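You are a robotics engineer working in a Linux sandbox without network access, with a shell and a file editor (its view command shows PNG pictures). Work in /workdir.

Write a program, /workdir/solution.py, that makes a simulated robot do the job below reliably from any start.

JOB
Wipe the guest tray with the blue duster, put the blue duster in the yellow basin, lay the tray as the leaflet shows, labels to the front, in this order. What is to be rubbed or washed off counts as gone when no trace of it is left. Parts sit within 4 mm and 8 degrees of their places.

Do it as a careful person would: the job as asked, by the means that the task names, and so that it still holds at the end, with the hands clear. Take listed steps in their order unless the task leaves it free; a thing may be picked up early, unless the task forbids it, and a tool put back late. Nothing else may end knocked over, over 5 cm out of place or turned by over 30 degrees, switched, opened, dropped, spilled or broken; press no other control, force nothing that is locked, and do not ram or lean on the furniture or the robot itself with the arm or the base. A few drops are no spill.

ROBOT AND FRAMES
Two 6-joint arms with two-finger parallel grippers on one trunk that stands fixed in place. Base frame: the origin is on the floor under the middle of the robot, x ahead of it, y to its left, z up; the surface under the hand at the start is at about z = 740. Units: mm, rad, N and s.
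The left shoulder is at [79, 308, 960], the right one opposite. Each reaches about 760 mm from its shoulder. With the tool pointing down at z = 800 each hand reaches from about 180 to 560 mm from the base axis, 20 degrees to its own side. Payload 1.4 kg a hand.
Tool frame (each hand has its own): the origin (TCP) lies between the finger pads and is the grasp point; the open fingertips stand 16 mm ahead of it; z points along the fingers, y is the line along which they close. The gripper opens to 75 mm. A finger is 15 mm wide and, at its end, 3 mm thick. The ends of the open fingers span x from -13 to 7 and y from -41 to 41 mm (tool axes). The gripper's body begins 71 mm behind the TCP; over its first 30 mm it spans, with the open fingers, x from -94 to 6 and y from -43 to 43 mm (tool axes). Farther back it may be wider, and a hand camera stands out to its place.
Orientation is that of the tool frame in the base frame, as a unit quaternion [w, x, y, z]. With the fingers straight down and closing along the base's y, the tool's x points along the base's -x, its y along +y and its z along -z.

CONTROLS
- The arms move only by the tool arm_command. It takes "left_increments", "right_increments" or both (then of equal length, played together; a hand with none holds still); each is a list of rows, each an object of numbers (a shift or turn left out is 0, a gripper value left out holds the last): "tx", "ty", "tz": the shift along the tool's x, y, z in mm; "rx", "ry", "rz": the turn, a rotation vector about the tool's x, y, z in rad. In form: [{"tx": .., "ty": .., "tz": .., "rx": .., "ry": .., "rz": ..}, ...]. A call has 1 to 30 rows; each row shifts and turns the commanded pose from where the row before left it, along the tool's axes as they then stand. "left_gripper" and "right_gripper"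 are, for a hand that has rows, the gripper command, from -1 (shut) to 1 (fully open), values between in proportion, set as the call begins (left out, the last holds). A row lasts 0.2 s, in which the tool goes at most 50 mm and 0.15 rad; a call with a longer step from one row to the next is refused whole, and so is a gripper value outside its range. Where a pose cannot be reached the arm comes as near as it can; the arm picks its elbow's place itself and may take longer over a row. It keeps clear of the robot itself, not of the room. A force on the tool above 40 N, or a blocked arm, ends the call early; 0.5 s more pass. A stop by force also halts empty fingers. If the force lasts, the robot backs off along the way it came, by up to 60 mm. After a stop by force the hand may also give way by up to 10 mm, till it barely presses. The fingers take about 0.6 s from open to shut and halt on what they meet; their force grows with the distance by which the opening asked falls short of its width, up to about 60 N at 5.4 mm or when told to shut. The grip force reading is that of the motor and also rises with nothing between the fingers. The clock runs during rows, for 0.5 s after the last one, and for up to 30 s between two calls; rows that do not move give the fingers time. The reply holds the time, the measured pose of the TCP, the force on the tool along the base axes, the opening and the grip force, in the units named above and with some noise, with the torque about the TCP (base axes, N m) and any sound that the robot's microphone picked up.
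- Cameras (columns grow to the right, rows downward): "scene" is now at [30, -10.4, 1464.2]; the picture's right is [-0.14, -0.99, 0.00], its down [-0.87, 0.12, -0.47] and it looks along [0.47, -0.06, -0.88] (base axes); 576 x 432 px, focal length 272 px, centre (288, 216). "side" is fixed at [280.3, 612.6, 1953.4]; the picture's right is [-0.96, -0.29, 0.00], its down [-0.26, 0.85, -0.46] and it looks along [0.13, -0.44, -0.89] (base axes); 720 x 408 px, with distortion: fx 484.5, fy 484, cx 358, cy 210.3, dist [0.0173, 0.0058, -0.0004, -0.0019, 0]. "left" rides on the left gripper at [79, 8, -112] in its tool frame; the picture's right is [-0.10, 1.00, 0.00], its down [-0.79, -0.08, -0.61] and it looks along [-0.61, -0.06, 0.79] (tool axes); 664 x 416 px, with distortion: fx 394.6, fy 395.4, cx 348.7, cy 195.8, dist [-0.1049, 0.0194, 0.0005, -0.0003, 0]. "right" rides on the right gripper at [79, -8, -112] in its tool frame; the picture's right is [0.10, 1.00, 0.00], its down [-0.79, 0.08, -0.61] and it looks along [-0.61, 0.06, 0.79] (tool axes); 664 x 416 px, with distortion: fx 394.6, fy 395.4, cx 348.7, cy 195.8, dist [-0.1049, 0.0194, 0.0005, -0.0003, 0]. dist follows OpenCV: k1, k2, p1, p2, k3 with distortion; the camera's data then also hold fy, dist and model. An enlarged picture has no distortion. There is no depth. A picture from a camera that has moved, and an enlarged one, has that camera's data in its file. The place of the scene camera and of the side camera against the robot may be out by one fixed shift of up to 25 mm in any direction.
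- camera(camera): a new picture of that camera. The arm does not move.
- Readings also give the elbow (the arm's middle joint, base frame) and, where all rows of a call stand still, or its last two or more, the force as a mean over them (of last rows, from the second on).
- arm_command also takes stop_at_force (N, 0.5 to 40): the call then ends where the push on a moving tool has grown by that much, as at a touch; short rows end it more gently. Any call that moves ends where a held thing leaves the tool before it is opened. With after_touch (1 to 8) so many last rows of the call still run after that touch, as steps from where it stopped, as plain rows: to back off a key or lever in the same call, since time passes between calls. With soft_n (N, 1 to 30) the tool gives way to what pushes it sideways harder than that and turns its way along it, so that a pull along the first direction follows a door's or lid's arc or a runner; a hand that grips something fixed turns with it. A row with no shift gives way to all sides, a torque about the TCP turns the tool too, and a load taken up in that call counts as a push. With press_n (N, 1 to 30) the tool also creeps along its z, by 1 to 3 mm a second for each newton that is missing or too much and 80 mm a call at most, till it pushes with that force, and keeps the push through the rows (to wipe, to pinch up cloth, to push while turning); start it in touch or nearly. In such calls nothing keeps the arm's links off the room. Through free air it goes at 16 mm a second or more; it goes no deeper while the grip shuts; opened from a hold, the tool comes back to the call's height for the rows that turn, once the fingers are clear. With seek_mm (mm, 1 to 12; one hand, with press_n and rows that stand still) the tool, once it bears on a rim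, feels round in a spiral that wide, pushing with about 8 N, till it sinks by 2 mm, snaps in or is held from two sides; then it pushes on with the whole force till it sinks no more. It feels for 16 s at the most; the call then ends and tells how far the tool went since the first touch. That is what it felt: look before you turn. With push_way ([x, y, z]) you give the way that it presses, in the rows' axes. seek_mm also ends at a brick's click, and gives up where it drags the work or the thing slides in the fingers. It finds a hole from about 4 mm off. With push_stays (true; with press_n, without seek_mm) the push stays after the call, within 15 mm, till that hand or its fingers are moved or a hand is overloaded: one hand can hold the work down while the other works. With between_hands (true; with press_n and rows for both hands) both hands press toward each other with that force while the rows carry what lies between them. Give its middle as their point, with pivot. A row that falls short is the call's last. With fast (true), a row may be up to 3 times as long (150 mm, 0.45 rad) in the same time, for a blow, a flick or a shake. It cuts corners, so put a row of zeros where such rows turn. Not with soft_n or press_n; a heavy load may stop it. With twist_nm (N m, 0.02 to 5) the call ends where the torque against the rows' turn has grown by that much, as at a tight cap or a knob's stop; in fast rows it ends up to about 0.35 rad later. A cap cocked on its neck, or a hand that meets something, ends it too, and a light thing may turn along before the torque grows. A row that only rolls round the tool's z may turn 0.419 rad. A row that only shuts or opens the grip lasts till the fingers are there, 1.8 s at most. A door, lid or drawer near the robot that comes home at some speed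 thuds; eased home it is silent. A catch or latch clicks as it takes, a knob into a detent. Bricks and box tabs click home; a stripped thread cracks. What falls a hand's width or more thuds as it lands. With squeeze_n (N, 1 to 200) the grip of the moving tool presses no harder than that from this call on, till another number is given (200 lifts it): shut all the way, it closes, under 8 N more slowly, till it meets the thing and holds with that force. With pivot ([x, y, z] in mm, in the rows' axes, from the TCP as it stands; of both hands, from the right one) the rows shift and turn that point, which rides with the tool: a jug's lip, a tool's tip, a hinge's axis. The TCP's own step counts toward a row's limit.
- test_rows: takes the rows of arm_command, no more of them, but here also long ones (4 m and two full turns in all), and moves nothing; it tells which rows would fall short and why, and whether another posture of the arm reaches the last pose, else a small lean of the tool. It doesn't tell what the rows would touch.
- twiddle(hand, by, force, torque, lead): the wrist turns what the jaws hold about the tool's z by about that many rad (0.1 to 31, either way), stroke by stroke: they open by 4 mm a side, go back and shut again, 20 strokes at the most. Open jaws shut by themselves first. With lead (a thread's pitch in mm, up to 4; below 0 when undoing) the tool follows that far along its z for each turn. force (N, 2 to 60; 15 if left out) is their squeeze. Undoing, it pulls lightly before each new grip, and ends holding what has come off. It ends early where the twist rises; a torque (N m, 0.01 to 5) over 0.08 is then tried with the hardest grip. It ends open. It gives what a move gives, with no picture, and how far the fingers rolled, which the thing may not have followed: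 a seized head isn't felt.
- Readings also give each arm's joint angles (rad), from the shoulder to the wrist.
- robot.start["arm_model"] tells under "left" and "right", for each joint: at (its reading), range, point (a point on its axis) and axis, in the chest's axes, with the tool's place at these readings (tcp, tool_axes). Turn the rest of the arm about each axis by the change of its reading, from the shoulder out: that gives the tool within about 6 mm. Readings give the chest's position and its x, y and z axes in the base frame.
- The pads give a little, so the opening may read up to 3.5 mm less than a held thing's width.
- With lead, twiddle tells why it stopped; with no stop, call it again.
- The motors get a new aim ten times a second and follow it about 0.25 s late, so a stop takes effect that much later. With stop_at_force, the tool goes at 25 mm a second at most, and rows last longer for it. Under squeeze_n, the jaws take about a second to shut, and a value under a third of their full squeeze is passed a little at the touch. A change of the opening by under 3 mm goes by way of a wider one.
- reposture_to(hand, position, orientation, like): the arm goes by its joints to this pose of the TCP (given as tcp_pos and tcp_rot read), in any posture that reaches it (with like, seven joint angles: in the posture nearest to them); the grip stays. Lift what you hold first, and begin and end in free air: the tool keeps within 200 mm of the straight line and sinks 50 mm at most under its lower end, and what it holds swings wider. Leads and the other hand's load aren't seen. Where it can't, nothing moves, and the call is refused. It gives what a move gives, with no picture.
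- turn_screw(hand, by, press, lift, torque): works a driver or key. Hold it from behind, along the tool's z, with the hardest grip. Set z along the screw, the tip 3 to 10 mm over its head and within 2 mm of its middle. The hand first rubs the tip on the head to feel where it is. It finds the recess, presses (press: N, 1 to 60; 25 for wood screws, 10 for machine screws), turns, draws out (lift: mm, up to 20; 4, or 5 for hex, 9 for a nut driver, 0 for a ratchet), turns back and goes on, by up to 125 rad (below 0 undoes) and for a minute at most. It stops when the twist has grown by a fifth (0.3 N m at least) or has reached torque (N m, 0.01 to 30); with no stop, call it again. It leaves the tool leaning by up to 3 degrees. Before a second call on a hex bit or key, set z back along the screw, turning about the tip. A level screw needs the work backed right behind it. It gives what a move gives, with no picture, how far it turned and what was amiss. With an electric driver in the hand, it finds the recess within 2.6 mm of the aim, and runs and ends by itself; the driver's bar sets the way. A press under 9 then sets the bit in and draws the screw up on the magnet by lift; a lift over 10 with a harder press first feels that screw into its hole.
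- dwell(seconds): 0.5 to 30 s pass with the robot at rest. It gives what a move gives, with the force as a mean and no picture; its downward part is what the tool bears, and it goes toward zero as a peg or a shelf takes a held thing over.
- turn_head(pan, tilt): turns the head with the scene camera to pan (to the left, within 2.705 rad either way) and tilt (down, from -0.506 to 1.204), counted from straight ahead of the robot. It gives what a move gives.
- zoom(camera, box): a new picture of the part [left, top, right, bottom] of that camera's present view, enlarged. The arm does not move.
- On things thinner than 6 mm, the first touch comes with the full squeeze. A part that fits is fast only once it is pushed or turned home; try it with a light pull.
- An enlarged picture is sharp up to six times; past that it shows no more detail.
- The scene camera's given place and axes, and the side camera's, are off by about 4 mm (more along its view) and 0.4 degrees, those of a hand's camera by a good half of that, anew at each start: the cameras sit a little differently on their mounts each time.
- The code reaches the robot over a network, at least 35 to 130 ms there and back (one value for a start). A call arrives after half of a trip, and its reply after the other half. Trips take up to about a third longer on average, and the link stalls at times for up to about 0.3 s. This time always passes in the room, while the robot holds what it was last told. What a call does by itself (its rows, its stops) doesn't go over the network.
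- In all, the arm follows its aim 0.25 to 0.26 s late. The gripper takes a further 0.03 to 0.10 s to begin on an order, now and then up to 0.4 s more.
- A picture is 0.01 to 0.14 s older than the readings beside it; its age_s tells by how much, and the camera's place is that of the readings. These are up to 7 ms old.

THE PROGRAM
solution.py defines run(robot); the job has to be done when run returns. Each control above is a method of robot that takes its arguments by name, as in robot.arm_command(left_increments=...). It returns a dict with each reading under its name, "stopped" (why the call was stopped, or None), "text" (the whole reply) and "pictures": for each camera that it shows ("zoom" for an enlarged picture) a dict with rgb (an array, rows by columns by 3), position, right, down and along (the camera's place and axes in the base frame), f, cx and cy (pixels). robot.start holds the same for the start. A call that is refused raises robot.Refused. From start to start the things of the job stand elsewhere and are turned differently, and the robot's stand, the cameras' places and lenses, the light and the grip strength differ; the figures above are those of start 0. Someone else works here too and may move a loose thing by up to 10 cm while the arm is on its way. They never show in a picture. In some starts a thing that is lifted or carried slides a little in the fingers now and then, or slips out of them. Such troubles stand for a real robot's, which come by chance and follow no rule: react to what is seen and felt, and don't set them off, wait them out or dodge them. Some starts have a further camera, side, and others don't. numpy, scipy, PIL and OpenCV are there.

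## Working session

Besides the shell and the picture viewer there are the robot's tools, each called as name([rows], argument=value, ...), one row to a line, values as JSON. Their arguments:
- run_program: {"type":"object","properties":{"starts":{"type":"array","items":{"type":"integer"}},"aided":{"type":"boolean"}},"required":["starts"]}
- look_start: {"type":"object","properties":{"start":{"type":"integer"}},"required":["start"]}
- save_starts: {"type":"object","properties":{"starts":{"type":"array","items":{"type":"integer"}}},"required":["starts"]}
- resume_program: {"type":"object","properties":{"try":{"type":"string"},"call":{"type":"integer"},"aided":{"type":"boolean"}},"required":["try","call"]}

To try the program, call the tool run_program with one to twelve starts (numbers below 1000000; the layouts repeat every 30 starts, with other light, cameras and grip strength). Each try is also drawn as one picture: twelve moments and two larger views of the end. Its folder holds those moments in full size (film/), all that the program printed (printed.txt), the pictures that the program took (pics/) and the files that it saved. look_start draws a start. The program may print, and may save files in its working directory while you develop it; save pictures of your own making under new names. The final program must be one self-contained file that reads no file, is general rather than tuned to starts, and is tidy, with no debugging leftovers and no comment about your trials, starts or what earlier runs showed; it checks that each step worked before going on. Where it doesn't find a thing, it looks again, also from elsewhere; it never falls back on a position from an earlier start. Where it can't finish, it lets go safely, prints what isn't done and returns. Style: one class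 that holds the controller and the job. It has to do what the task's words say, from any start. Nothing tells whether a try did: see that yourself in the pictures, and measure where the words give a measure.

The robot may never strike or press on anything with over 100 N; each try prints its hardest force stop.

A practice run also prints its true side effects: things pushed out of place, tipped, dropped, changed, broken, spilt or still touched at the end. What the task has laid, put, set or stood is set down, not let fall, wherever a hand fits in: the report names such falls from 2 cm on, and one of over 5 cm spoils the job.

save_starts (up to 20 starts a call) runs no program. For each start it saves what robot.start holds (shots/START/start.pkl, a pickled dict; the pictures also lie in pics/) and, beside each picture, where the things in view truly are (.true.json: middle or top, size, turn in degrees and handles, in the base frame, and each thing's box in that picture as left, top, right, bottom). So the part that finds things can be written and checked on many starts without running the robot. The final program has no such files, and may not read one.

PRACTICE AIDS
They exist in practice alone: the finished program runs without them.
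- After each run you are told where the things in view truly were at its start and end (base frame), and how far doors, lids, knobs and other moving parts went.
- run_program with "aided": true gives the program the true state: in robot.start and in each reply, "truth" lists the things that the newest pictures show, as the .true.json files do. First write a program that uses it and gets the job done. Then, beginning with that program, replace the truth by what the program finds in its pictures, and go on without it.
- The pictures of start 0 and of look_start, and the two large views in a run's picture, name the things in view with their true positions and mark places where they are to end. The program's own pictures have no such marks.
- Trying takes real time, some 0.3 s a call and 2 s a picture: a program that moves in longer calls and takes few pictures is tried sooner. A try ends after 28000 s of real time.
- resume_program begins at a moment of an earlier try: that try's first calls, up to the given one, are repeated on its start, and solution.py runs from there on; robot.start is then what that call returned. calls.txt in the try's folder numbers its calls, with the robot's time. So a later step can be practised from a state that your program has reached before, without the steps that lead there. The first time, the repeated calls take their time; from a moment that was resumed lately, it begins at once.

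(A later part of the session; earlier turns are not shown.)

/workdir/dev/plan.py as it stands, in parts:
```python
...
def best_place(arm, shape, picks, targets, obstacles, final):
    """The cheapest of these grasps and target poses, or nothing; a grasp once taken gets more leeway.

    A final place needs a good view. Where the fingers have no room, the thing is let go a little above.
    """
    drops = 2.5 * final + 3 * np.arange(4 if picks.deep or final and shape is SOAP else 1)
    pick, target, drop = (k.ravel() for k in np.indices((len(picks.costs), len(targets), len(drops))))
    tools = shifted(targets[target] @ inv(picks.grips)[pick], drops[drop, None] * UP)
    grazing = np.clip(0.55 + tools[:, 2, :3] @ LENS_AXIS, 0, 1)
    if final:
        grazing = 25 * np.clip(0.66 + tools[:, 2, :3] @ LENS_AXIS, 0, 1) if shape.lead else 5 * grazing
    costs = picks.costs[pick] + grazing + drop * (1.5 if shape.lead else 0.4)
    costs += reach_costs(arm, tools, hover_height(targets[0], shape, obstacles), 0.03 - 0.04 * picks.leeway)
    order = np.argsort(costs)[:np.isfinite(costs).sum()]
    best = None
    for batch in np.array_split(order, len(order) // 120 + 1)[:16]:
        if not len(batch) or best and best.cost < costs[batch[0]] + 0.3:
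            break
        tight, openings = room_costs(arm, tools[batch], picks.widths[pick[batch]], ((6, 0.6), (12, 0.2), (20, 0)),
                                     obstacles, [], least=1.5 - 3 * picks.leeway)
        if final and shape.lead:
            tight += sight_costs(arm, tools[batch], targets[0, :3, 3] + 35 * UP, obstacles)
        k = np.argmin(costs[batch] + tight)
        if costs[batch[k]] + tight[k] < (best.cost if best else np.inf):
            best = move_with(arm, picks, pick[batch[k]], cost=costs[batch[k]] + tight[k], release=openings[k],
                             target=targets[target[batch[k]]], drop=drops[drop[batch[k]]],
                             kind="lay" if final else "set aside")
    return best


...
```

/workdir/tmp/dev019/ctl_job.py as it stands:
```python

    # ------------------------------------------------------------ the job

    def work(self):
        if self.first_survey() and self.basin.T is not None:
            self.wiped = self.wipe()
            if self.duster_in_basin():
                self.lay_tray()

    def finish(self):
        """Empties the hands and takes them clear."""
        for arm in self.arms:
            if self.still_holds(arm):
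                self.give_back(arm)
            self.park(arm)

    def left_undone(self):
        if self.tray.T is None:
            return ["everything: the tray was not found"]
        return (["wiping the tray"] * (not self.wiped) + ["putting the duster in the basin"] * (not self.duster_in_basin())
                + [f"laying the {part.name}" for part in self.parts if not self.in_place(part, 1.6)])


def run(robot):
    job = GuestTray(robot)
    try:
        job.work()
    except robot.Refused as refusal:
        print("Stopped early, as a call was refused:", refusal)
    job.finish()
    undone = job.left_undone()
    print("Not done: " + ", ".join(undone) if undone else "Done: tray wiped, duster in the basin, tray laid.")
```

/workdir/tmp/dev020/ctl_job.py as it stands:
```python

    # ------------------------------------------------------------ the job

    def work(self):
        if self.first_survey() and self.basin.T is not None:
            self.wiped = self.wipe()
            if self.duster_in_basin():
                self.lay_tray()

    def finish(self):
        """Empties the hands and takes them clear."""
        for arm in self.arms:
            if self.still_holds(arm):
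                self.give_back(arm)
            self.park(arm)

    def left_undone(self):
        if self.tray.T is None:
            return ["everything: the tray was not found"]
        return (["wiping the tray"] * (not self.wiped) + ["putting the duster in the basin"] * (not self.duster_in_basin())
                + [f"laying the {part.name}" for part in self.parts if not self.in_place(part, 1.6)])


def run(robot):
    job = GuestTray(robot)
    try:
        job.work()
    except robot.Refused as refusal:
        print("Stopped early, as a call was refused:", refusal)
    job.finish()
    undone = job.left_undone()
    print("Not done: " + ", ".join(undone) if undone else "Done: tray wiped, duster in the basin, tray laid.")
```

```bash
cd /workdir; (timeout 250 python3 tmp/mock.py 9 0.04 v > /tmp/m0.txt 2>&1; timeout 250 python3 tmp/mock.py 14 0.1 v > /tmp/m2.txt 2>&1) & timeout 250 python3 tmp/mock.py 0 0.04 v > /tmp/m1.txt 2>&1; wait; for f in /tmp/m0.txt /tmp/m2.txt /tmp/m1.txt; do sed 's/set aside/A/g' $f | tail -1 | cut -c1-1700; echo; done
```

```text
9 t 1141 cpu 28 511112231112321163 carton rack:lay/l1 bottle stand:lay/l1 soap dish:lay/l4 back coaster:lay/r1 front coaster:lay/l2 vanity kit:lay/l0 shower cap:lay/l0 dental kit:A/l5 dental kit:lay/l0 conditioner:lay/l0 shower gel:lay/l0 shampoo:lay/l0 body lotion:lay/l0 vanity kit:A/l4 shower cap:A/l3 dental kit:A/l3 carton rack:lay/l2 vanity kit:lay/l0 shower cap:lay/l0 dental kit:lay/l0 soap:A/l5 soap:lay/l2 soap:lay/l2 back glass:lay/r0 back glass:lay/r0 front glass:lay/r0 body lotion:lay/l0 back cover:A/r6 back cover:A/r114 back cover:A/r9 back cover:lay/r2 front cover:A/r6 front cover:lay/r1 front cover:lay/r1 back cover:lay/r2 back cover:lay/r2 back cover:lay/r2 back cover:lay/r2 back cover:lay/r2 back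 cover:lay/r2 back cover:lay/r2 back cover:lay/r2 back cover:lay/r2 back cover:lay/r2 back cover:lay/r2 back cover:lay/r2 

14 t 1364 cpu 24 531133323211221116 carton rack:lay/l1 bottle stand:lay/l1 soap dish:lay/l2 back coaster:lay/r1 front coaster:hook/r99 front coaster:hook/r99 front coaster:lay/r5 bottle stand:lay/l2 vanity kit:lay/l0 shower cap:A/l4 shower cap:lay/l0 dental kit:lay/l2 conditioner:lay/l0 bottle stand:lay/l2 conditioner:lay/l0 shower gel:lay/l0 shampoo:lay/l0 body lotion:lay/l0 conditioner:lay/l1 soap:A/l5 soap:lay/l2 back glass:lay/r0 back glass:lay/r0 vanity kit:A/l4 shower cap:A/l3 dental kit:A/l3 shower gel:lay/l1 front glass:lay/r1 carton rack:lay/l2 vanity kit:lay/l0 vanity kit:lay/l0 shower cap:lay/l0 dental kit:lay/l0 back cover:lay/r1 front cover:lay/r1 front cover:A/r9 front cover:lay/r3 front cover:lay/r2 front cover:lay/r3 front cover:lay/r2 front cover:lay/r3 front cover:lay/r2 front cover:lay/r3 front cover:lay/r2 front cover:lay/r3 front cover:lay/r2 front cover:lay/r3 front cover:lay/r2 front cover:lay/r3 front cover:lay/r2 

0 t 1412 cpu 97 211641222114221215 carton rack:A/l5 carton rack:lay/r1 bottle stand:lay/l2 soap dish:lay/l6 back coaster:lay/r1 back coaster:lay/r1 back coaster:A/r15 back coaster:lay/r9 front coaster:lay/r1 vanity kit:A/l3 vanity kit:lay/r0 shower cap:A/l5 shower cap:lay/r0 dental kit:A/l5 dental kit:lay/r2 conditioner:lay/l2 shower gel:lay/l3 shampoo:lay/r8 body lotion:lay/l0 body lotion:lay/r0 soap:A/l6 soap:lay/l2 soap dish:A/r121 soap dish:A/l78 soap dish:A/l73 back glass:lay/r0 front glass:A/r6 front glass:lay/r0 soap dish:A/l73 soap dish:A/l73 soap dish:A/l73 soap dish:A/l73 soap dish:A/l73 soap dish:A/l73 soap dish:A/l73 soap dish:A/l73 soap dish:A/l73 soap dish:A/l73 soap dish:A/l73 back cover:lay/r1 front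 cover:lay/r2 front cover:A/r8 front cover:lay/r2 front cover:lay/r16 front cover:lay/r16 soap dish:A/l73 shampoo:A/r11 shampoo:lay/r8 shampoo:lay/r8 
```

```bash
cd /workdir; ls dev tmp | head -100; wc -l dev/*.py; cat build.sh
```

```text
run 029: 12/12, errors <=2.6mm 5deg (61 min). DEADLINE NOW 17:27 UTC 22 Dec
dev:
arm.py
cloth.py
ctl.py
ctl_job.py
ctl_lay.py
ctl_wipe.py
data.py
debug.py
detect.py
geom.py
kin.py
labels.py
load.py
parts.py
plan.py
shapes.py
track.py
views.py
vision.py
viz.py

tmp:
a.png
an.py
at.py
b.png
bias.py
both.sh
bundle.py
byaw.py
c1.py
cams.pkl
closeups.pkl
cov.py
crop.py
cv.py
cv2t.py
d0.txt
d1.txt
det.py
dev019
dev020
dev021
dev024
dev025
dev027
dev028
dev029
dish2.py
dish3.py
dish4.py
dish5.py
dish6.py
dish7.py
dishR100.pkl
dishR101.pkl
dish_100.pkl
dish_101.pkl
dishe.py
dishv.py
dist.py
drop.py
drops.py
dropset.pkl
e1.py
e2.py
e25.py
e26.py
e29.py
e3.py
e30.py
e31.py
e32.py
e33.py
e4.py
e5.py
e6.py
e7.py
e8.py
e9.py
e_a.py
e_a2.py
e_a3.py
e_a4.py
e_b.py
e_b2.py
e_b3.py
e_b4.py
e_b5.py
e_d.py
ed.py
endpics.py
ends.py
err.pkl
err.py
err2.py
err2_0.pkl
err2_1.pkl
err2_10.pkl
   189 dev/arm.py
    73 dev/cloth.py
   401 dev/ctl.py
    51 dev/ctl_job.py
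   402 dev/ctl_lay.py
   103 dev/ctl_wipe.py
    24 dev/data.py
   226 dev/debug.py
   366 dev/detect.py
   108 dev/geom.py
    41 dev/kin.py
   169 dev/labels.py
     6 dev/load.py
   222 dev/parts.py
   473 dev/plan.py
   108 dev/shapes.py
   103 dev/track.py
    24 dev/views.py
   240 dev/vision.py
    21 dev/viz.py
  3350 total
#!/bin/bash
# usage: build.sh [extra files...]  -> solution.py
cd /workdir/dev; F=""
for f in geom shapes parts vision detect labels cloth arm track plan ctl ctl_wipe ctl_lay ctl_job; do [ -f $f.py ] && F="$F $f.py"; done
cat $F > ../solution.py; cd ..; for f in "$@"; do cat $f >> solution.py; done; python3 -m py_compile solution.py && wc -l solution.py; rm -rf __pycache__
```

```bash
cd /workdir; cp -r dev tmp/dev030; ./build.sh; sed -n 1,140p solution.py; awk 'length>120' solution.py | wc -l; grep -n -i "truth\|pickle\|open(\|imwrite\|debug\|trial\|start 0\|run 0" solution.py
```

```text
3008 solution.py
"""Wipes a hotel guest tray with the duster, puts that in the basin, and lays the tray as the leaflet shows.

All things are modelled by their edges and found in the pictures. The head finds them and checks each step;
the hands' cameras measure them closely, and show where the soft arms truly are. Units are mm, rad and N.
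"""
from types import SimpleNamespace as Record

import cv2
import numpy as np
from scipy.ndimage import gaussian_filter1d, maximum_filter1d
from scipy.spatial import ConvexHull
from scipy.spatial.transform import Rotation

TABLE = 740.0
UP = np.array([0.0, 0.0, 1.0])


# ---------------------------------------------------------------- poses

def rot(vector):
    return cv2.Rodrigues(np.array(vector, float))[0]


def rotvec(R):
    return Rotation.from_matrix(R).as_rotvec()


def about(axis, angle):
    """Rotations about one coordinate axis, for an angle or an array of angles."""
    K = np.cross(np.eye(3), np.eye(3)[axis])
    angle = np.asarray(angle, float)[..., None, None]
    return np.eye(3) + np.sin(angle) * K + (1 - np.cos(angle)) * (K @ K)


def rx(angle):
    return about(0, angle)


def ry(angle):
    return about(1, angle)


def rz(angle):
    return about(2, angle)


def pose(R=np.eye(3), p=(0, 0, 0)):
    T = np.zeros(np.broadcast_shapes(np.shape(R)[:-2], np.shape(p)[:-1]) + (4, 4))
    T[..., :3, :3], T[..., :3, 3], T[..., 3, 3] = R, p, 1
    return T


def flat(x, y, z, yaw=0.0):
    return pose(rz(yaw), (x, y, z))


def inv(T):
    R = np.swapaxes(T[..., :3, :3], -1, -2)
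    return pose(R, -(R @ T[..., :3, 3:])[..., 0])


def squared(T):
    """The pose without the rounding errors that long chains of products leave in its axes."""
    return pose(Rotation.from_matrix(T[:3, :3]).as_matrix(), T[:3, 3])


def apply(T, points):
    """The points moved by a pose, or by each pose of an array."""
    points = np.asarray(points, float)
    origin = T[..., :3, 3] if T.ndim == 2 or points.ndim == 1 else T[..., None, :3, 3]
    return points @ np.swapaxes(T[..., :3, :3], -1, -2) + origin


def shifted(T, shift):
    return pose(T[..., :3, :3], T[..., :3, 3] + shift)


def twist(step, pivot):
    """The motion that turns by step[3:] about the pivot and shifts by step[:3]."""
    R = rot(step[3:])
    return pose(R, pivot - R @ pivot + step[:3])


def between(A, B):
    """Shift and rotation vector that lead from pose A to pose B, in base axes."""
    return np.r_[B[:3, 3] - A[:3, 3], rotvec(B[:3, :3] @ A[:3, :3].T)]


def heading(T):
    return np.arctan2(T[1, 0], T[0, 0])


def wrap(angle, period=2 * np.pi):
    return (angle + period / 2) % period - period / 2


def unit(v):
    return v / np.maximum(np.linalg.norm(v, axis=-1, keepdims=True), 1e-9)


def dot(a, b):
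    return (a * b).sum(-1)


def spread(*deviations):
    return np.diag(np.array(deviations, float) ** 2)


# ---------------------------------------------------------------- shapes
# A shape stands on z = 0 with its front towards -y. Its edges are rows of point, tangent, the two
# adjoining normals, rounding radius and whether the edge is that of a hollow. Screens hide what is
# behind them; solids are kept clear of.

def outline(length, width, corner, step=4.0):
    """Points and outward normals round a rectangle with rounded corners (or a circle)."""
    points, normals = [], []
    half = np.array([length / 2 - corner, width / 2 - corner, 0])
    for k, signs in enumerate(([1, 1, 0], [-1, 1, 0], [-1, -1, 0], [1, -1, 0])):
        centre, after = half * signs, half * [-signs[1], signs[0], 0]
        count = int(np.ceil(corner * np.pi / 2 / step))
        for angle in (k + (np.arange(count) + 0.5) / max(count, 1)) * np.pi / 2:
            normals.append(rz(angle)[:, 0])
            points.append(centre + corner * normals[-1])
        count = int(np.linalg.norm(after - centre) / step)
        for share in (np.arange(count) + 0.5) / max(count, 1):
            normals.append(rz((k + 1) * np.pi / 2)[:, 0])
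            points.append(centre + (after - centre) * share + corner * normals[-1])
    return np.array(points), np.array(normals)


def brim(length, width, corner, z, facing=1, rounding=0.0, inward=False, x=0.0, step=4.0):
    """The edge between a wall and a level face that looks up (1) or down (-1)."""
    points, normals = outline(length, width, corner, step)
    normals = -normals if inward else normals
    level = np.tile(UP * facing, (len(points), 1))
    points = points + [x, 0, z] - rounding * (normals + level)
    return np.c_[points, np.cross(UP, normals), normals, level, np.tile([rounding, inward], (len(points), 1))]


def ring(diameter, z, **options):
0
832:        trial = Record(shape=thing.shape, T=thing.T @ flat(slide, 0, 0))
833:        result = fit_level(view, trial, others, 4.0)
835:            best, result.motion = result, result.motion @ trial.T @ inv(thing.T)
861:def assess(view, trial, result):
863:    support = result.support / trial.shape.crisp
864:    trial.merit = support * min(0.65 + 0.5 * trial.tint, 1) * min(0.4 + share_shown(view, trial, result), 1)
865:    trial.weight = result.count * max(support - 0.4, 0.01) * max(trial.tint, 0.1)
873:            trial = Record(shape=thing.shape, colour=thing.colour, T=T)
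874:            trial.T[2, 3] += support_level(middle_of(trial), known) - TABLE
875:            result = fit_level(view, trial, known + view.blinds, 4 + thing.shape.radius / 60)
876:            trial.T = result.motion @ trial.T
877:            turn = trial.T @ inv(rest)
878:            trial.tint = colour_scores(view, likelihood, thing.shape, rest, turn[None, :3, 3],
880:            assess(view, trial, result)
881:            found.append(trial)
891:def bed_down(view, trial, known):
893:    trial.T, sight = lowered(view, trial.shape, trial.T), view.T[:3, 3] - middle_of(trial)
895:        gap = min(separation(trial, other) for other in known)
898:        trial.T = shifted(trial.T, -gap * sight / sight[2])
935:        for trial in found:
936:            bed_down(view, trial, known)
937:            result = fit_free(view, trial, known + view.blinds, shift)
938:            trial.T = result.motion @ trial.T
939:            trial.tint = outline_scores(view, likelihood, trial.shape, trial.T[None])[0]
940:            assess(view, trial, result)
941:        found = sorted(found, key=lambda trial: -trial.weight)[:count]
942:    for trial in found:
943:        trial.merit -= 0.08 if bed_down(view, trial, known) else 0.4
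951:    for trial in found:
952:        trial.weight *= max(outline_scores(view, likelihood, trial.shape, trial.T[None])[0], 0.1) / max(trial.tint, 0.1)
953:    for trial in sorted(found, key=lambda trial: -trial.weight):
954:        if len(seeds) < 3 and all(np.linalg.norm(middle_of(trial) - middle_of(seed)) > 40 for seed in seeds):
955:            seeds.append(trial)
960:    found = [trial for trial in found if not any(overlap(trial, other) for other in known)]
961:    for trial in found:
962:        trial.merit *= np.sqrt(trial.weight / max(rival.weight for rival in found))
987:        for trial in sorted(found, key=lambda trial: -trial.merit - 0.1 * (trial.T[2, 2] > 0.9999)):
988:            takers = [thing for thing in missing if thing.shape is trial.shape and thing.colour == trial.colour]
989:            if takers and trial.merit > least and not any(overlap(trial, other) for other in known):
990:                misses = sum(np.linalg.norm(place - middle_of(trial)) < 15 for place in takers[0].missed_at)
991:                if misses < (4 if leans(trial.T) else 2):
992:                    takers[0].T, takers[0].doubt = trial.T, 2.5
1002:    eye, trials = view.T[:3, 3], []
1008:        trial = Record(T=T)
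1009:        for picture, trial.shape, prior in (
1013:            result = fit(picture, [trial], [PLATE], trial.T[:3, 3], prior)
1014:            trial.T, trial.support = result.motion @ trial.T, result.support
1015:        trials.append(trial)
1016:    best = max(trials, key=lambda trial: trial.support, default=None)
1040:        trial = Record(shape=LEAFLET, T=T)
1041:        result = fit_level(view, trial, [PLATE], 4.0)
2405:        trial = Record(shape=TRAY, T=None)
2406:        find_tray(Record(**vars(view)), colour_maps(view), trial)
2407:        result = trial.T is not None and fit_level(view, trial, self.standing(self.tray) + view.blinds, 1.5)
2409:            T = result.motion @ trial.T
```

```bash
cd /workdir; cat dev/ctl_job.py dev/ctl_lay.py; diff -r tmp/dev029 dev -x __pycache__
```

```text
    # ------------------------------------------------------------ the job

    def work(self):
        """Does those steps of the job, in their order, that have not been done yet."""
        if (self.region is not None or self.first_survey()) and self.basin.T is not None:
            if self.wiped is None:
                self.wiped = self.wipe()
            if self.duster_in_basin() or self.stow_duster():
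                self.lay_tray()

    def clear_hands(self):
        """Sets down what the hands hold, and takes them aside."""
        for arm in self.arms:
            if self.still_holds(arm):
                self.give_back(arm)
        for arm in self.arms:
            self.park(arm)

    def attempt(self, step):
        """Tells whether a step ran to its end. After one that broke off, arms and table are checked anew."""
        try:
            step()
        except Exception as trouble:
            print(f"The step '{step.__name__}' broke off: {trouble!r}")
            for arm in self.arms:
                arm.command, arm.in_step = tool_pose(arm.side, arm.q + arm.sag), False
            self.disturbed = True
            return False
        return True

    def left_undone(self):
        if self.tray.T is None:
            return ["everything, as the tray was not found"]
        steps = [("wiping the tray", self.wiped), ("putting the duster in the basin", self.duster_in_basin())]
        steps += [(f"laying the {part.name}", self.in_place(part, 3.0 if self.covered(part) else 1.6))
                  for part in self.parts]
        return [step for step, done in steps if not done]

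    def run(self):
        for _ in range(4):
            ended = self.attempt(self.work)
            self.attempt(self.clear_hands)
            if ended:
                break
        undone = self.left_undone()
        print("Not done: " + ", ".join(undone) if undone else "Done: tray wiped, duster in the basin, tray laid.")


def run(robot):
    GuestTray(robot).run()

    # ------------------------------------------------------------ taking and putting

    def in_hand(self, arm):
        """The grasp that the arm has, in the form of grasps to choose from."""
        return Record(tools=true_tool(arm)[None], grips=arm.grip[None], widths=np.array([arm.gap]),
                      openings=np.array([arm.gap]), costs=np.zeros(1), leeway=1.0, deep=True)

    def still_holds(self, arm):
        """Whether the fingers still rest on the thing; if not, its place is no longer known."""
        if slackened(arm):
            self.note(self.robot.dwell(seconds=1.5))
            if arm.gap < max(0.2 * arm.width, 1.6):
                arm.held.T = true_tool(arm) @ arm.grip
                forget(arm.held)
                arm.held.last, arm.held, self.disturbed = None, None, True
            arm.width = arm.gap
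        return arm.held is not None

    def approach(self, thing, move):
        """Brings the open hand over a thing, looking twice; returns how far that is from its planned pose."""
        arm, planned, turn = move.arm, thing.T, label_turns(thing)[0]
        self.calibrate(arm)
        top = top_of(thing.shape, planned)
        for near in (False, True):
            if thing.T is None:
                return None
            tool, before = thing.T @ inv(planned) @ move.tool, thing.T
            if near:
                q = readings_for(arm, tool)
                arrived = joint_room(q) > -0.02 and self.travel(
                    arm, ascent(arm, q, underside(arm, q) + top + 22 - tool[2, 3])[-1], opening=move.opening)
            else:
                arrived = self.travel(arm, viewpoint(arm, middle_of(thing), self.obstacles(), tool))
            if (not arrived or not self.sight(arm, thing, 1.5 if near else 3.0) or self.disturbed
                    or thing.holder and move.kind != "borrow" and self.laid(thing)
                    or np.linalg.norm(thing.T[:3, 3] - before[:3, 3]) > (12 if near else 7)
                    or thing.T[:3, 2] @ planned[:3, 2] < 0.98 or abs(wrap(label_turns(thing)[0] - turn)) > 0.3):
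                return None
        return thing.T @ inv(planned)

    def take(self, thing, move):
        """Closes the hand on a thing, and tells whether it has it."""
        arm, correction = move.arm, self.approach(thing, move)
        if correction is None:
            return False
        tool, width = correction @ move.tool, 10.0 if thing is self.duster else move.width
        if thing is self.duster:
            self.line(arm, shifted(tool, -4 * UP), 60.0, free=False)
        elif self.lower(arm, tool, 70.0):
            self.settle(arm, tool, PAD, tolerances(2.2, 2.2, 0.05, 0.05), 3)
        if thing is self.duster or np.linalg.norm(apply(true_tool(arm), PAD) - apply(tool, PAD)) < 6:
            self.set_fingers(arm, 0.0, squeeze_n=thing.shape.squeeze)
            if 0.6 * width - 1 < arm.gap < width + 8:
                miss = inv(true_tool(arm)) @ tool
                arm.held, arm.width, arm.source, arm.known_grip = thing, arm.gap, thing.T, None
                arm.grip = pose(ry(rotvec(miss[:3, :3])[1]), miss[:3, 3] * [1, 0, 1]) @ move.grip
                return True
            self.set_fingers(arm, arm.gap + 10)
        self.rise(arm)
        self.disturbed = True
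        return False

    def fit_grip(self, arm, view):
        """Finds in the hand's picture how the thing sits between the fingers, and whether it has slid there."""
        tool, shape = true_tool(arm), arm.held.shape
        T = tool @ (arm.grip if arm.known_grip is None else arm.known_grip)
        axes = np.kron(np.eye(2), tool[:3, :3])
        near, wide = (fit(view, [Record(shape=shape, T=T)], view.screens[:-1], apply(tool, PAD), axes @ prior @ axes.T)
                      for prior in (spread(1.2, 1.2, 1.0, 0.012, 0.02, 0.02), spread(6, 1.5, 7, 0.02, 0.16, 0.03)))
        pads = apply(tool, PAD + np.outer([-0.5, 0.5], [0, arm.gap, 0]))
        slid = (wide.support > 0.65 * shape.crisp and wide.count > 0.75 * near.count
                and outweighs(wide, near, shape, 0.08)
                and clearance(pads, 0.0, [Record(shape=shape, T=wide.motion @ T)]) < 5)
        arm.held.T = (wide if slid else near).motion @ T
        arm.grip = inv(tool) @ arm.held.T
        if slid or arm.known_grip is None:
            arm.known_grip = arm.grip

    def inspect(self, arm, move):
        """Looks at the held thing and at its place; false if either is not as the move was planned for."""
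        thing = arm.held
        holder = thing.holder if move.kind == "lay" and thing.holder is not self.tray else None
        if holder:
            self.unsettle(base_of(thing), 1.5)
        view = self.look(arm, holder)
        if thing is self.duster:
            return not self.disturbed
        self.fit_grip(arm, view)
        change = between(move.target @ inv(move.grip), self.aim(thing, move) @ inv(arm.grip))
        return not self.disturbed and np.linalg.norm(change[:3]) < 12 and np.linalg.norm(change[3:]) < 0.2

    @staticmethod
    def aim(thing, move):
        """The move's target, after what has since been seen of the thing's holder and label."""
        if move.kind != "lay":
            return move.target
        home, turns = home_pose(thing), label_turns(thing)
        return home @ pose(rz(turns[0] if len(turns) == 1 else heading(inv(home) @ move.target)))

    def height(self, arm, move):
        """How far the held thing is above its seat."""
        return (true_tool(arm) @ arm.grip - self.aim(arm.held, move))[2, 3]

    def enter(self, arm, move, poses):
        """Leads the held thing into its close-fitting place along these poses, which count from its seat."""
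        def tools():
            return self.aim(arm.held, move) @ poses @ inv(arm.grip)

        self.lower(arm, tools()[0])
        if not self.inspect(arm, move):
            return False
        self.settle(arm, tools()[0], arm.grip[:3, 3], tolerances(1.5, 1.5, 0.04, 0.025), 3)
        path = np.vstack([tool_line(a, b, 4.0, 0.04) for a, b in zip(tools(), tools()[1:])])
        self.follow(arm, [reachable_part(arm, path)], 30.0, free=False)
        return True

    def insert(self, arm, move):
        """Takes the held thing past the rim of its place, by another corner each time that it catches."""
        depth = arm.held.holder.shape.height - arm.held.holder.shape.floor
        options = entries(arm, self.aim(arm.held, move), depth, self.obstacles())
        for poses in (options * 2)[:4]:
            if not self.enter(arm, move, poses) or not self.still_holds(arm):
                return False
            if self.height(arm, move) < max(depth - 8, 7):
                return True
            self.line(arm, shifted(true_tool(arm), (depth + 10 - self.height(arm, move)) * UP), free=False)
        return False

    def line_up(self, arm, move):
        """Holds the thing just above its seat, where nothing drags on it, and brings it to its place.

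        If it fits closely in a holder that has slid on the tray, it draws that back. A cover is
        only held still, as its glass would lean rather than slide.
        """
        thing, lead = arm.held, arm.held.shape.lead
        any_turn = thing.shape.turns == ROUND and thing.label is None
        weights = tolerances(1.2, 2.0, 0.03, 0.1 if any_turn else 1 / thing.shape.radius)
        if not lead:
            self.lower(arm, shifted(self.aim(thing, move), move.drop * UP) @ inv(arm.grip), 70.0)
        for step in range(5):
            if not self.still_holds(arm) or not self.inspect(arm, move):
                return False
            if thing.shape is COVER:
                break
            target = self.aim(thing, move)
            astray = (due_pose(thing) - target)[:3, 3] * [1, 1, 0]
            draws = lead and np.linalg.norm(astray) > 1.7 and step < 4
            aside = astray + unit(astray) * lead.play if draws else astray / 2
            tool = shifted(target, aside + move.drop * UP) @ inv(arm.grip)
            if self.settle(arm, tool, arm.grip[:3, 3], weights, 3) == 0 or step > 0 and not draws:
                break
        return self.height(arm, move) < move.drop + 4.5 and (true_tool(arm) @ arm.grip)[2, 2] > 0.994

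    def put(self, move):
        """Carries the held thing to the move's target and sets it down; false if that did not come about."""
        arm, thing = move.arm, move.arm.held
        miss = between(true_tool(arm) @ arm.grip, move.target)
        if move.kind == "lay" and np.linalg.norm(miss[:3]) < 9 and np.linalg.norm(miss[3:]) < 0.3:
            self.line(arm, shifted(true_tool(arm), (move.drop + miss[2]) * UP), 70.0, free=False)
            done = self.line_up(arm, move)
        else:
            q = readings_for(arm, move.target @ inv(arm.grip))
            level = underside(arm, q) + hover_height(move.target, thing.shape, self.obstacles())
            done = (joint_room(q) > -0.03 and self.travel(arm, ascent(arm, q, level)[-1])
                    and self.still_holds(arm) and self.inspect(arm, move))
            if done and move.kind == "lay":
                done = (not thing.shape.lead or self.insert(arm, move)) and self.line_up(arm, move)
            elif done:
                height = move.drop + (3.0 if thing is self.duster else -1.0)
                self.lower(arm, shifted(move.target, height * UP) @ inv(arm.grip), 55.0, free=False)
        if self.still_holds(arm) and done:
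            self.let_go(arm, self.aim(thing, move), move.release)
        return done

    def let_go(self, arm, T, opening):
        """Opens the hand, lifts it off the thing that now stands at about T, and looks whether it does."""
        thing = arm.held
        miss = between(T, true_tool(arm) @ arm.grip) * [1, 1, 0, 0, 0, 1]
        self.set_fingers(arm, opening)
        if arm.width + 4 < arm.gap < arm.opening - 5:
            self.set_fingers(arm, arm.gap - 3)
        arm.held = None
        self.releases += 1
        loosen_label(thing)
        self.correct(thing, twist(miss * (np.linalg.norm(miss) < 8), T[:3, 3]) @ T @ inv(thing.T), 2.0)
        if thing.holder:
            thing.allowance += 0.07 * self.in_place(thing, 3.0)
            self.unsettle(base_of(thing))
        self.rise(arm, underside(arm, arm.q) + top_of(thing.shape, T) + 28 - true_tool(arm)[2, 3])
        if self.sight(arm, thing, 2.0) and thing.holder and self.in_place(thing, 3.0):
            thing.lost_at = []

    def give_back(self, arm):
        """Lowers the held thing where it was taken from until it touches, and lets go."""
        for _ in range(3):
            q = readings_for(arm, arm.source @ inv(arm.grip), JOINT_LOW[2])
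            level = underside(arm, q) + hover_height(arm.source, arm.held.shape, self.obstacles())
            if self.travel(arm, ascent(arm, q, level)[-1]):
                break
        if self.still_holds(arm):
            self.lower(arm, shifted(arm.source, 30 * UP) @ inv(arm.grip), free=False)
            self.lower(arm, shifted(arm.source, -UP) @ inv(arm.grip), 30.0, free=False, stop_at_force=6)
            self.let_go(arm, arm.source, arm.gap + 14)

    def hook(self, thing, move):
        """Reaches behind or into a thing, with the shut fingers or with what they hold, and drags it nearer."""
        arm, planned = move.arm, thing.T
        fingers, press = ({}, 0.0) if arm.held else ({"opening": 0.0}, 12.0)
        self.calibrate(arm)
        above = ascent(arm, readings_for(arm, move.tool), top_of(thing.shape, planned) + 20)[-1]
        if (self.travel(arm, above, **fingers) and self.sight(arm, thing) and not self.disturbed
                and np.linalg.norm((thing.T - planned)[:3, 3]) < 8):
            start = shifted(move.tool, (thing.T - planned)[:3, 3])
            self.lower(arm, start, 60.0, free=False)
            for way in (0.1 * move.way, move.way):
                self.line(arm, shifted(start, way - press * UP), 45.0, free=False)
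            self.disturbed = True
        self.rise(arm)

    def fetch(self, thing):
        """Drags a thing that is beyond the fingers' reach nearer with a long part, which is then laid again."""
        arm = nearest(self.arms, middle_of(thing))
        helpers = [part for part in self.standing(thing) if part.holder and part.shape.height > 70
                   and part.shape is not GLASS and radius_from(arm, middle_of(thing)) > 660]
        for helper in sorted(helpers, key=lambda part: radius_from(arm, middle_of(part)) - part.shape.radius * 8):
            borrow = plan_borrow(arm, thing, helper, self.obstacles(thing, helper))
            if borrow:
                if self.take(helper, borrow):
                    load = Record(shape=helper.shape, grip=arm.grip, width=arm.gap)
                    if thing.T is not None and (move := plan_hook(arm, thing, self.obstacles(thing), load)):
                        self.hook(thing, move)
                    self.deliver(arm, Record(kind="lay"))
                return True
        return False

    def nudge(self, thing, move):
        """Slides a thing that the hand has closed on, with all that sits in it, to the move's target."""
        arm, start = move.arm, true_tool(move.arm)
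        goal = shifted(move.target @ inv(thing.T) @ start, UP)
        self.line(arm, shifted(start, 0.15 * (goal - start)[:3, 3] + 2 * UP), 30.0, free=False)
        self.line(arm, goal, 50.0, free=False)
        self.settle(arm, goal, arm.grip[:3, 3], tolerances(1.2, 3.0, 0.05, 1 / thing.shape.radius), 3)
        self.let_go(arm, move.target, move.release)

    # ------------------------------------------------------------ laying the tray

    def in_place(self, thing, slack=1.0):
        """Whether a part sits in its holder, and on the tray, as the leaflet shows, for all that is known."""
        if thing.T is None or thing.holder.T is None or thing.T[2, 2] < 0.995:
            return False
        miss = inv(home_pose(thing)) @ thing.T
        off_centre = np.linalg.norm(miss[:2, 3]) - (1 if thing.shape.lead else 0)
        astray = 0.0 if thing.shape is COVER else np.linalg.norm((thing.T - due_pose(thing))[:2, 3])
        turns = label_turns(thing)
        turn = 0.0 if len(turns) == ROUND else np.abs(wrap(turns - heading(miss))).min()
        return (max(off_centre, astray) < 2.7 * slack and abs(miss[2, 3]) < 3
                and turn < (0.03 if thing.shape.radius > 90 else 0.075) * slack)

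    def ready(self, thing):
        """Whether the holder of a part is there to take it."""
        return thing.holder is self.tray or self.ready(thing.holder) and self.in_place(thing.holder, 6.0)

    def targets(self, thing):
        """The poses in which a thing would sit as the leaflet shows."""
        return (home_pose(thing) if self.ready(thing) else due_pose(thing)) @ pose(rz(label_turns(thing)))

    def deliver(self, arm, move):
        """Lays what the arm holds in its place, or else sets it down where it can be taken anew."""
        thing = arm.held
        for attempt in range(6):
            if not self.still_holds(arm):
                return
            if self.disturbed:
                self.rise(arm)
                self.survey()
            picks, targets, obstacles, plan = self.in_hand(arm), self.targets(thing), self.obstacles(), None
            if move.kind == "lay" and attempt < 3 and self.ready(thing):
                plan = plan_lay([(arm, picks)], thing.shape, targets, obstacles)
            elif move.kind != "lay" and attempt == 0:
                plan = best_place(arm, thing.shape, picks, move.target[None], obstacles, False)
            if not plan or attempt > 0:
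                rival = plan.cost if plan else np.inf
                plan = plan_aside(self.arms, arm, picks, thing, targets, obstacles, self.region, rival) or plan
            if not plan or self.put(plan):
                break
        if self.still_holds(arm):
            self.give_back(arm)

    def shift(self, thing, ready):
        """Makes the next move with a part, towards its place or else aside; false if none can be planned."""
        targets, obstacles, move = self.targets(thing), self.obstacles(thing), None
        if self.in_place(thing, 10.0) and (self.riders(thing) or thing.holder is self.tray):
            move = plan_nudge(self.arms, thing, targets, obstacles)
        if not move and not (self.in_place(thing, 10.0) and self.riders(thing)):
            move = plan_move(self.arms, thing, targets, obstacles, self.region, ready)
        if move and move.kind == "hook":
            self.hook(thing, move)
        elif move and self.take(thing, move):
            if move.kind == "nudge":
                self.nudge(thing, move)
            else:
                self.deliver(move.arm, move)
        return move is not None

    def lay(self, thing):
        """One step towards having a part in its place: finding it, reading it, making room, or moving it."""
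        thing.tries += 1
        if self.disturbed or thing.T is None:
            self.survey()
            self.search()
        for _ in range(2):
            if thing.T is not None and not label_known(thing):
                self.visit(thing, outlooks=label_outlooks(thing))
        if thing.T is None or not self.ready(thing) or self.in_place(thing, self.slack(thing)):
            return
        settle_label(thing)
        home = Record(shape=thing.shape, T=home_pose(thing))
        intruders = [part for part in self.standing(thing)
                     if part.holder and not self.in_place(part, 6.0) and overlap(home, part)]
        if not self.in_place(thing, 10.0):
            intruders += self.load_of(thing)
        if thing.tries % 3 == 0 and self.fetch(thing) or not intruders and self.shift(thing, True):
            return
        if self.in_place(thing, 3.0):
            thing.allowance += 0.25
            if not self.visit(thing) or self.in_place(thing, self.slack(thing)):
                return
        if not (self.make_room(thing, intruders or self.load_of(thing) or self.hindrances(thing), not intruders)
                or self.fetch(thing)):
            thing.tries += 2
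            if not (self.visit(thing) and self.in_place(thing, 10.0)):
                forget(thing)
                self.disturbed = True

    def load_of(self, thing):
        """All that sits in a thing, the topmost first."""
        return [part for rider in self.riders(thing) for part in self.load_of(rider) + [rider]]

    def make_room(self, thing, parts, then_move):
        """Sets the first of these parts aside, or else as many as it takes to move a thing; false if none goes."""
        moved = False
        for part in parts:
            if part.T is not None and self.shift(part, False):
                moved = True
                if not then_move or self.disturbed or thing.T is None or self.shift(thing, True):
                    break
        return moved

    def hindrances(self, thing):
        """Those parts, next to a thing or to its place, without which it could be moved; loose ones if they do."""
        def nearest_to(parts, *places):
            return sorted(parts, key=lambda part: min(np.linalg.norm((place - middle_of(part))[:2]) for place in places)
                          - part.shape.radius)

        parts = [part for part in self.standing(thing) if part.holder and not self.riders(part)]
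        loose = nearest_to([part for part in parts if not self.in_place(part, 6.0)], middle_of(thing),
                           home_pose(thing)[:3, 3])
        near = nearest_to([part for part in parts if part.holder is not self.tray and thing.lost_at], middle_of(thing))
        for group in [[part] for part in loose[:3]] + [loose[:4]] + [near[:count] for count in (1, 2, 3, 5, 7)]:
            if group and plan_move(self.arms, thing, self.targets(thing), self.obstacles(thing, *group), self.region):
                return group
        return []

    def slack(self, thing):
        """How much a part may be out: least if others are yet to go into it, and more after each effort."""
        least = 0.96 if thing.holder is not self.tray else 0.8 if self.riders(thing) else 0.65
        return min(least + thing.allowance, 1.25)

    def laid(self, thing):
        """Whether a part needs no more work."""
        return self.covered(thing) or (self.in_place(thing, self.slack(thing))
                                       and (label_known(thing) or thing.tries > 4))

    def covered(self, thing):
        """Whether a part is a glass under its cover, which moves only with its coaster."""
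        return thing.shape is GLASS and bool(self.riders(thing))

    def waiting(self, count):
        """Those of the first parts that can be worked on now, holders first; one that fails often goes last."""
        parts = [part for part in self.parts[:count]
                 if part.tries < 8 + count // 2 and self.ready(part) and not self.laid(part)]
        return sorted((part for part in parts if not any(part.holder is other for other in parts)),
                      key=lambda part: part.tries // 4)

    def check_labels(self):
        """Looks from the front at those bottles in the stand whose turn the head has not made out."""
        for part in self.parts:
            if part.shape is BOTTLE and self.in_place(part, 4.0) and label_guess(part)[1] > 0.055:
                self.visit(part, outlooks=(190 * UP - 190 * self.tray.T[:3, 1],))

    def lay_tray(self):
        """Lays the parts step by step, and checks all from the head after each step that has moved something."""
        for count in LAYOUT_STEPS:
            while self.waiting(count):
                releases = self.releases
                while parts := self.waiting(count):
                    self.lay(parts[0])
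                if self.releases > releases or self.disturbed or self.missing(self.parts):
                    self.survey()
                    self.search()
                    self.check_labels()
diff -r -x __pycache__ tmp/dev029/ctl.py dev/ctl.py
24a25
>         self.releases = 0
diff -r -x __pycache__ tmp/dev029/ctl_lay.py dev/ctl_lay.py
183a184
>         self.releases += 1
324,326c325,329
<         thing.allowance += 0.25 * self.in_place(thing, 3.0)
<         if not (self.in_place(thing, self.slack(thing))
<                 or self.make_room(thing, intruders or self.load_of(thing) or self.hindrances(thing), not intruders)
---
>         if self.in_place(thing, 3.0):
>             thing.allowance += 0.25
>             if not self.visit(thing) or self.in_place(thing, self.slack(thing)):
>                 return
>         if not (self.make_room(thing, intruders or self.load_of(thing) or self.hindrances(thing), not intruders)
390c393
<         """Lays the parts step by step, and checks all from the head after each step."""
---
>         """Lays the parts step by step, and checks all from the head after each step that has moved something."""
392a396
>                 releases = self.releases
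395,397c399,402
<                 self.survey()
<                 self.search()
<                 self.check_labels()
---
>                 if self.releases > releases or self.disturbed or self.missing(self.parts):
>                     self.survey()
>                     self.search()
>                     self.check_labels()
```

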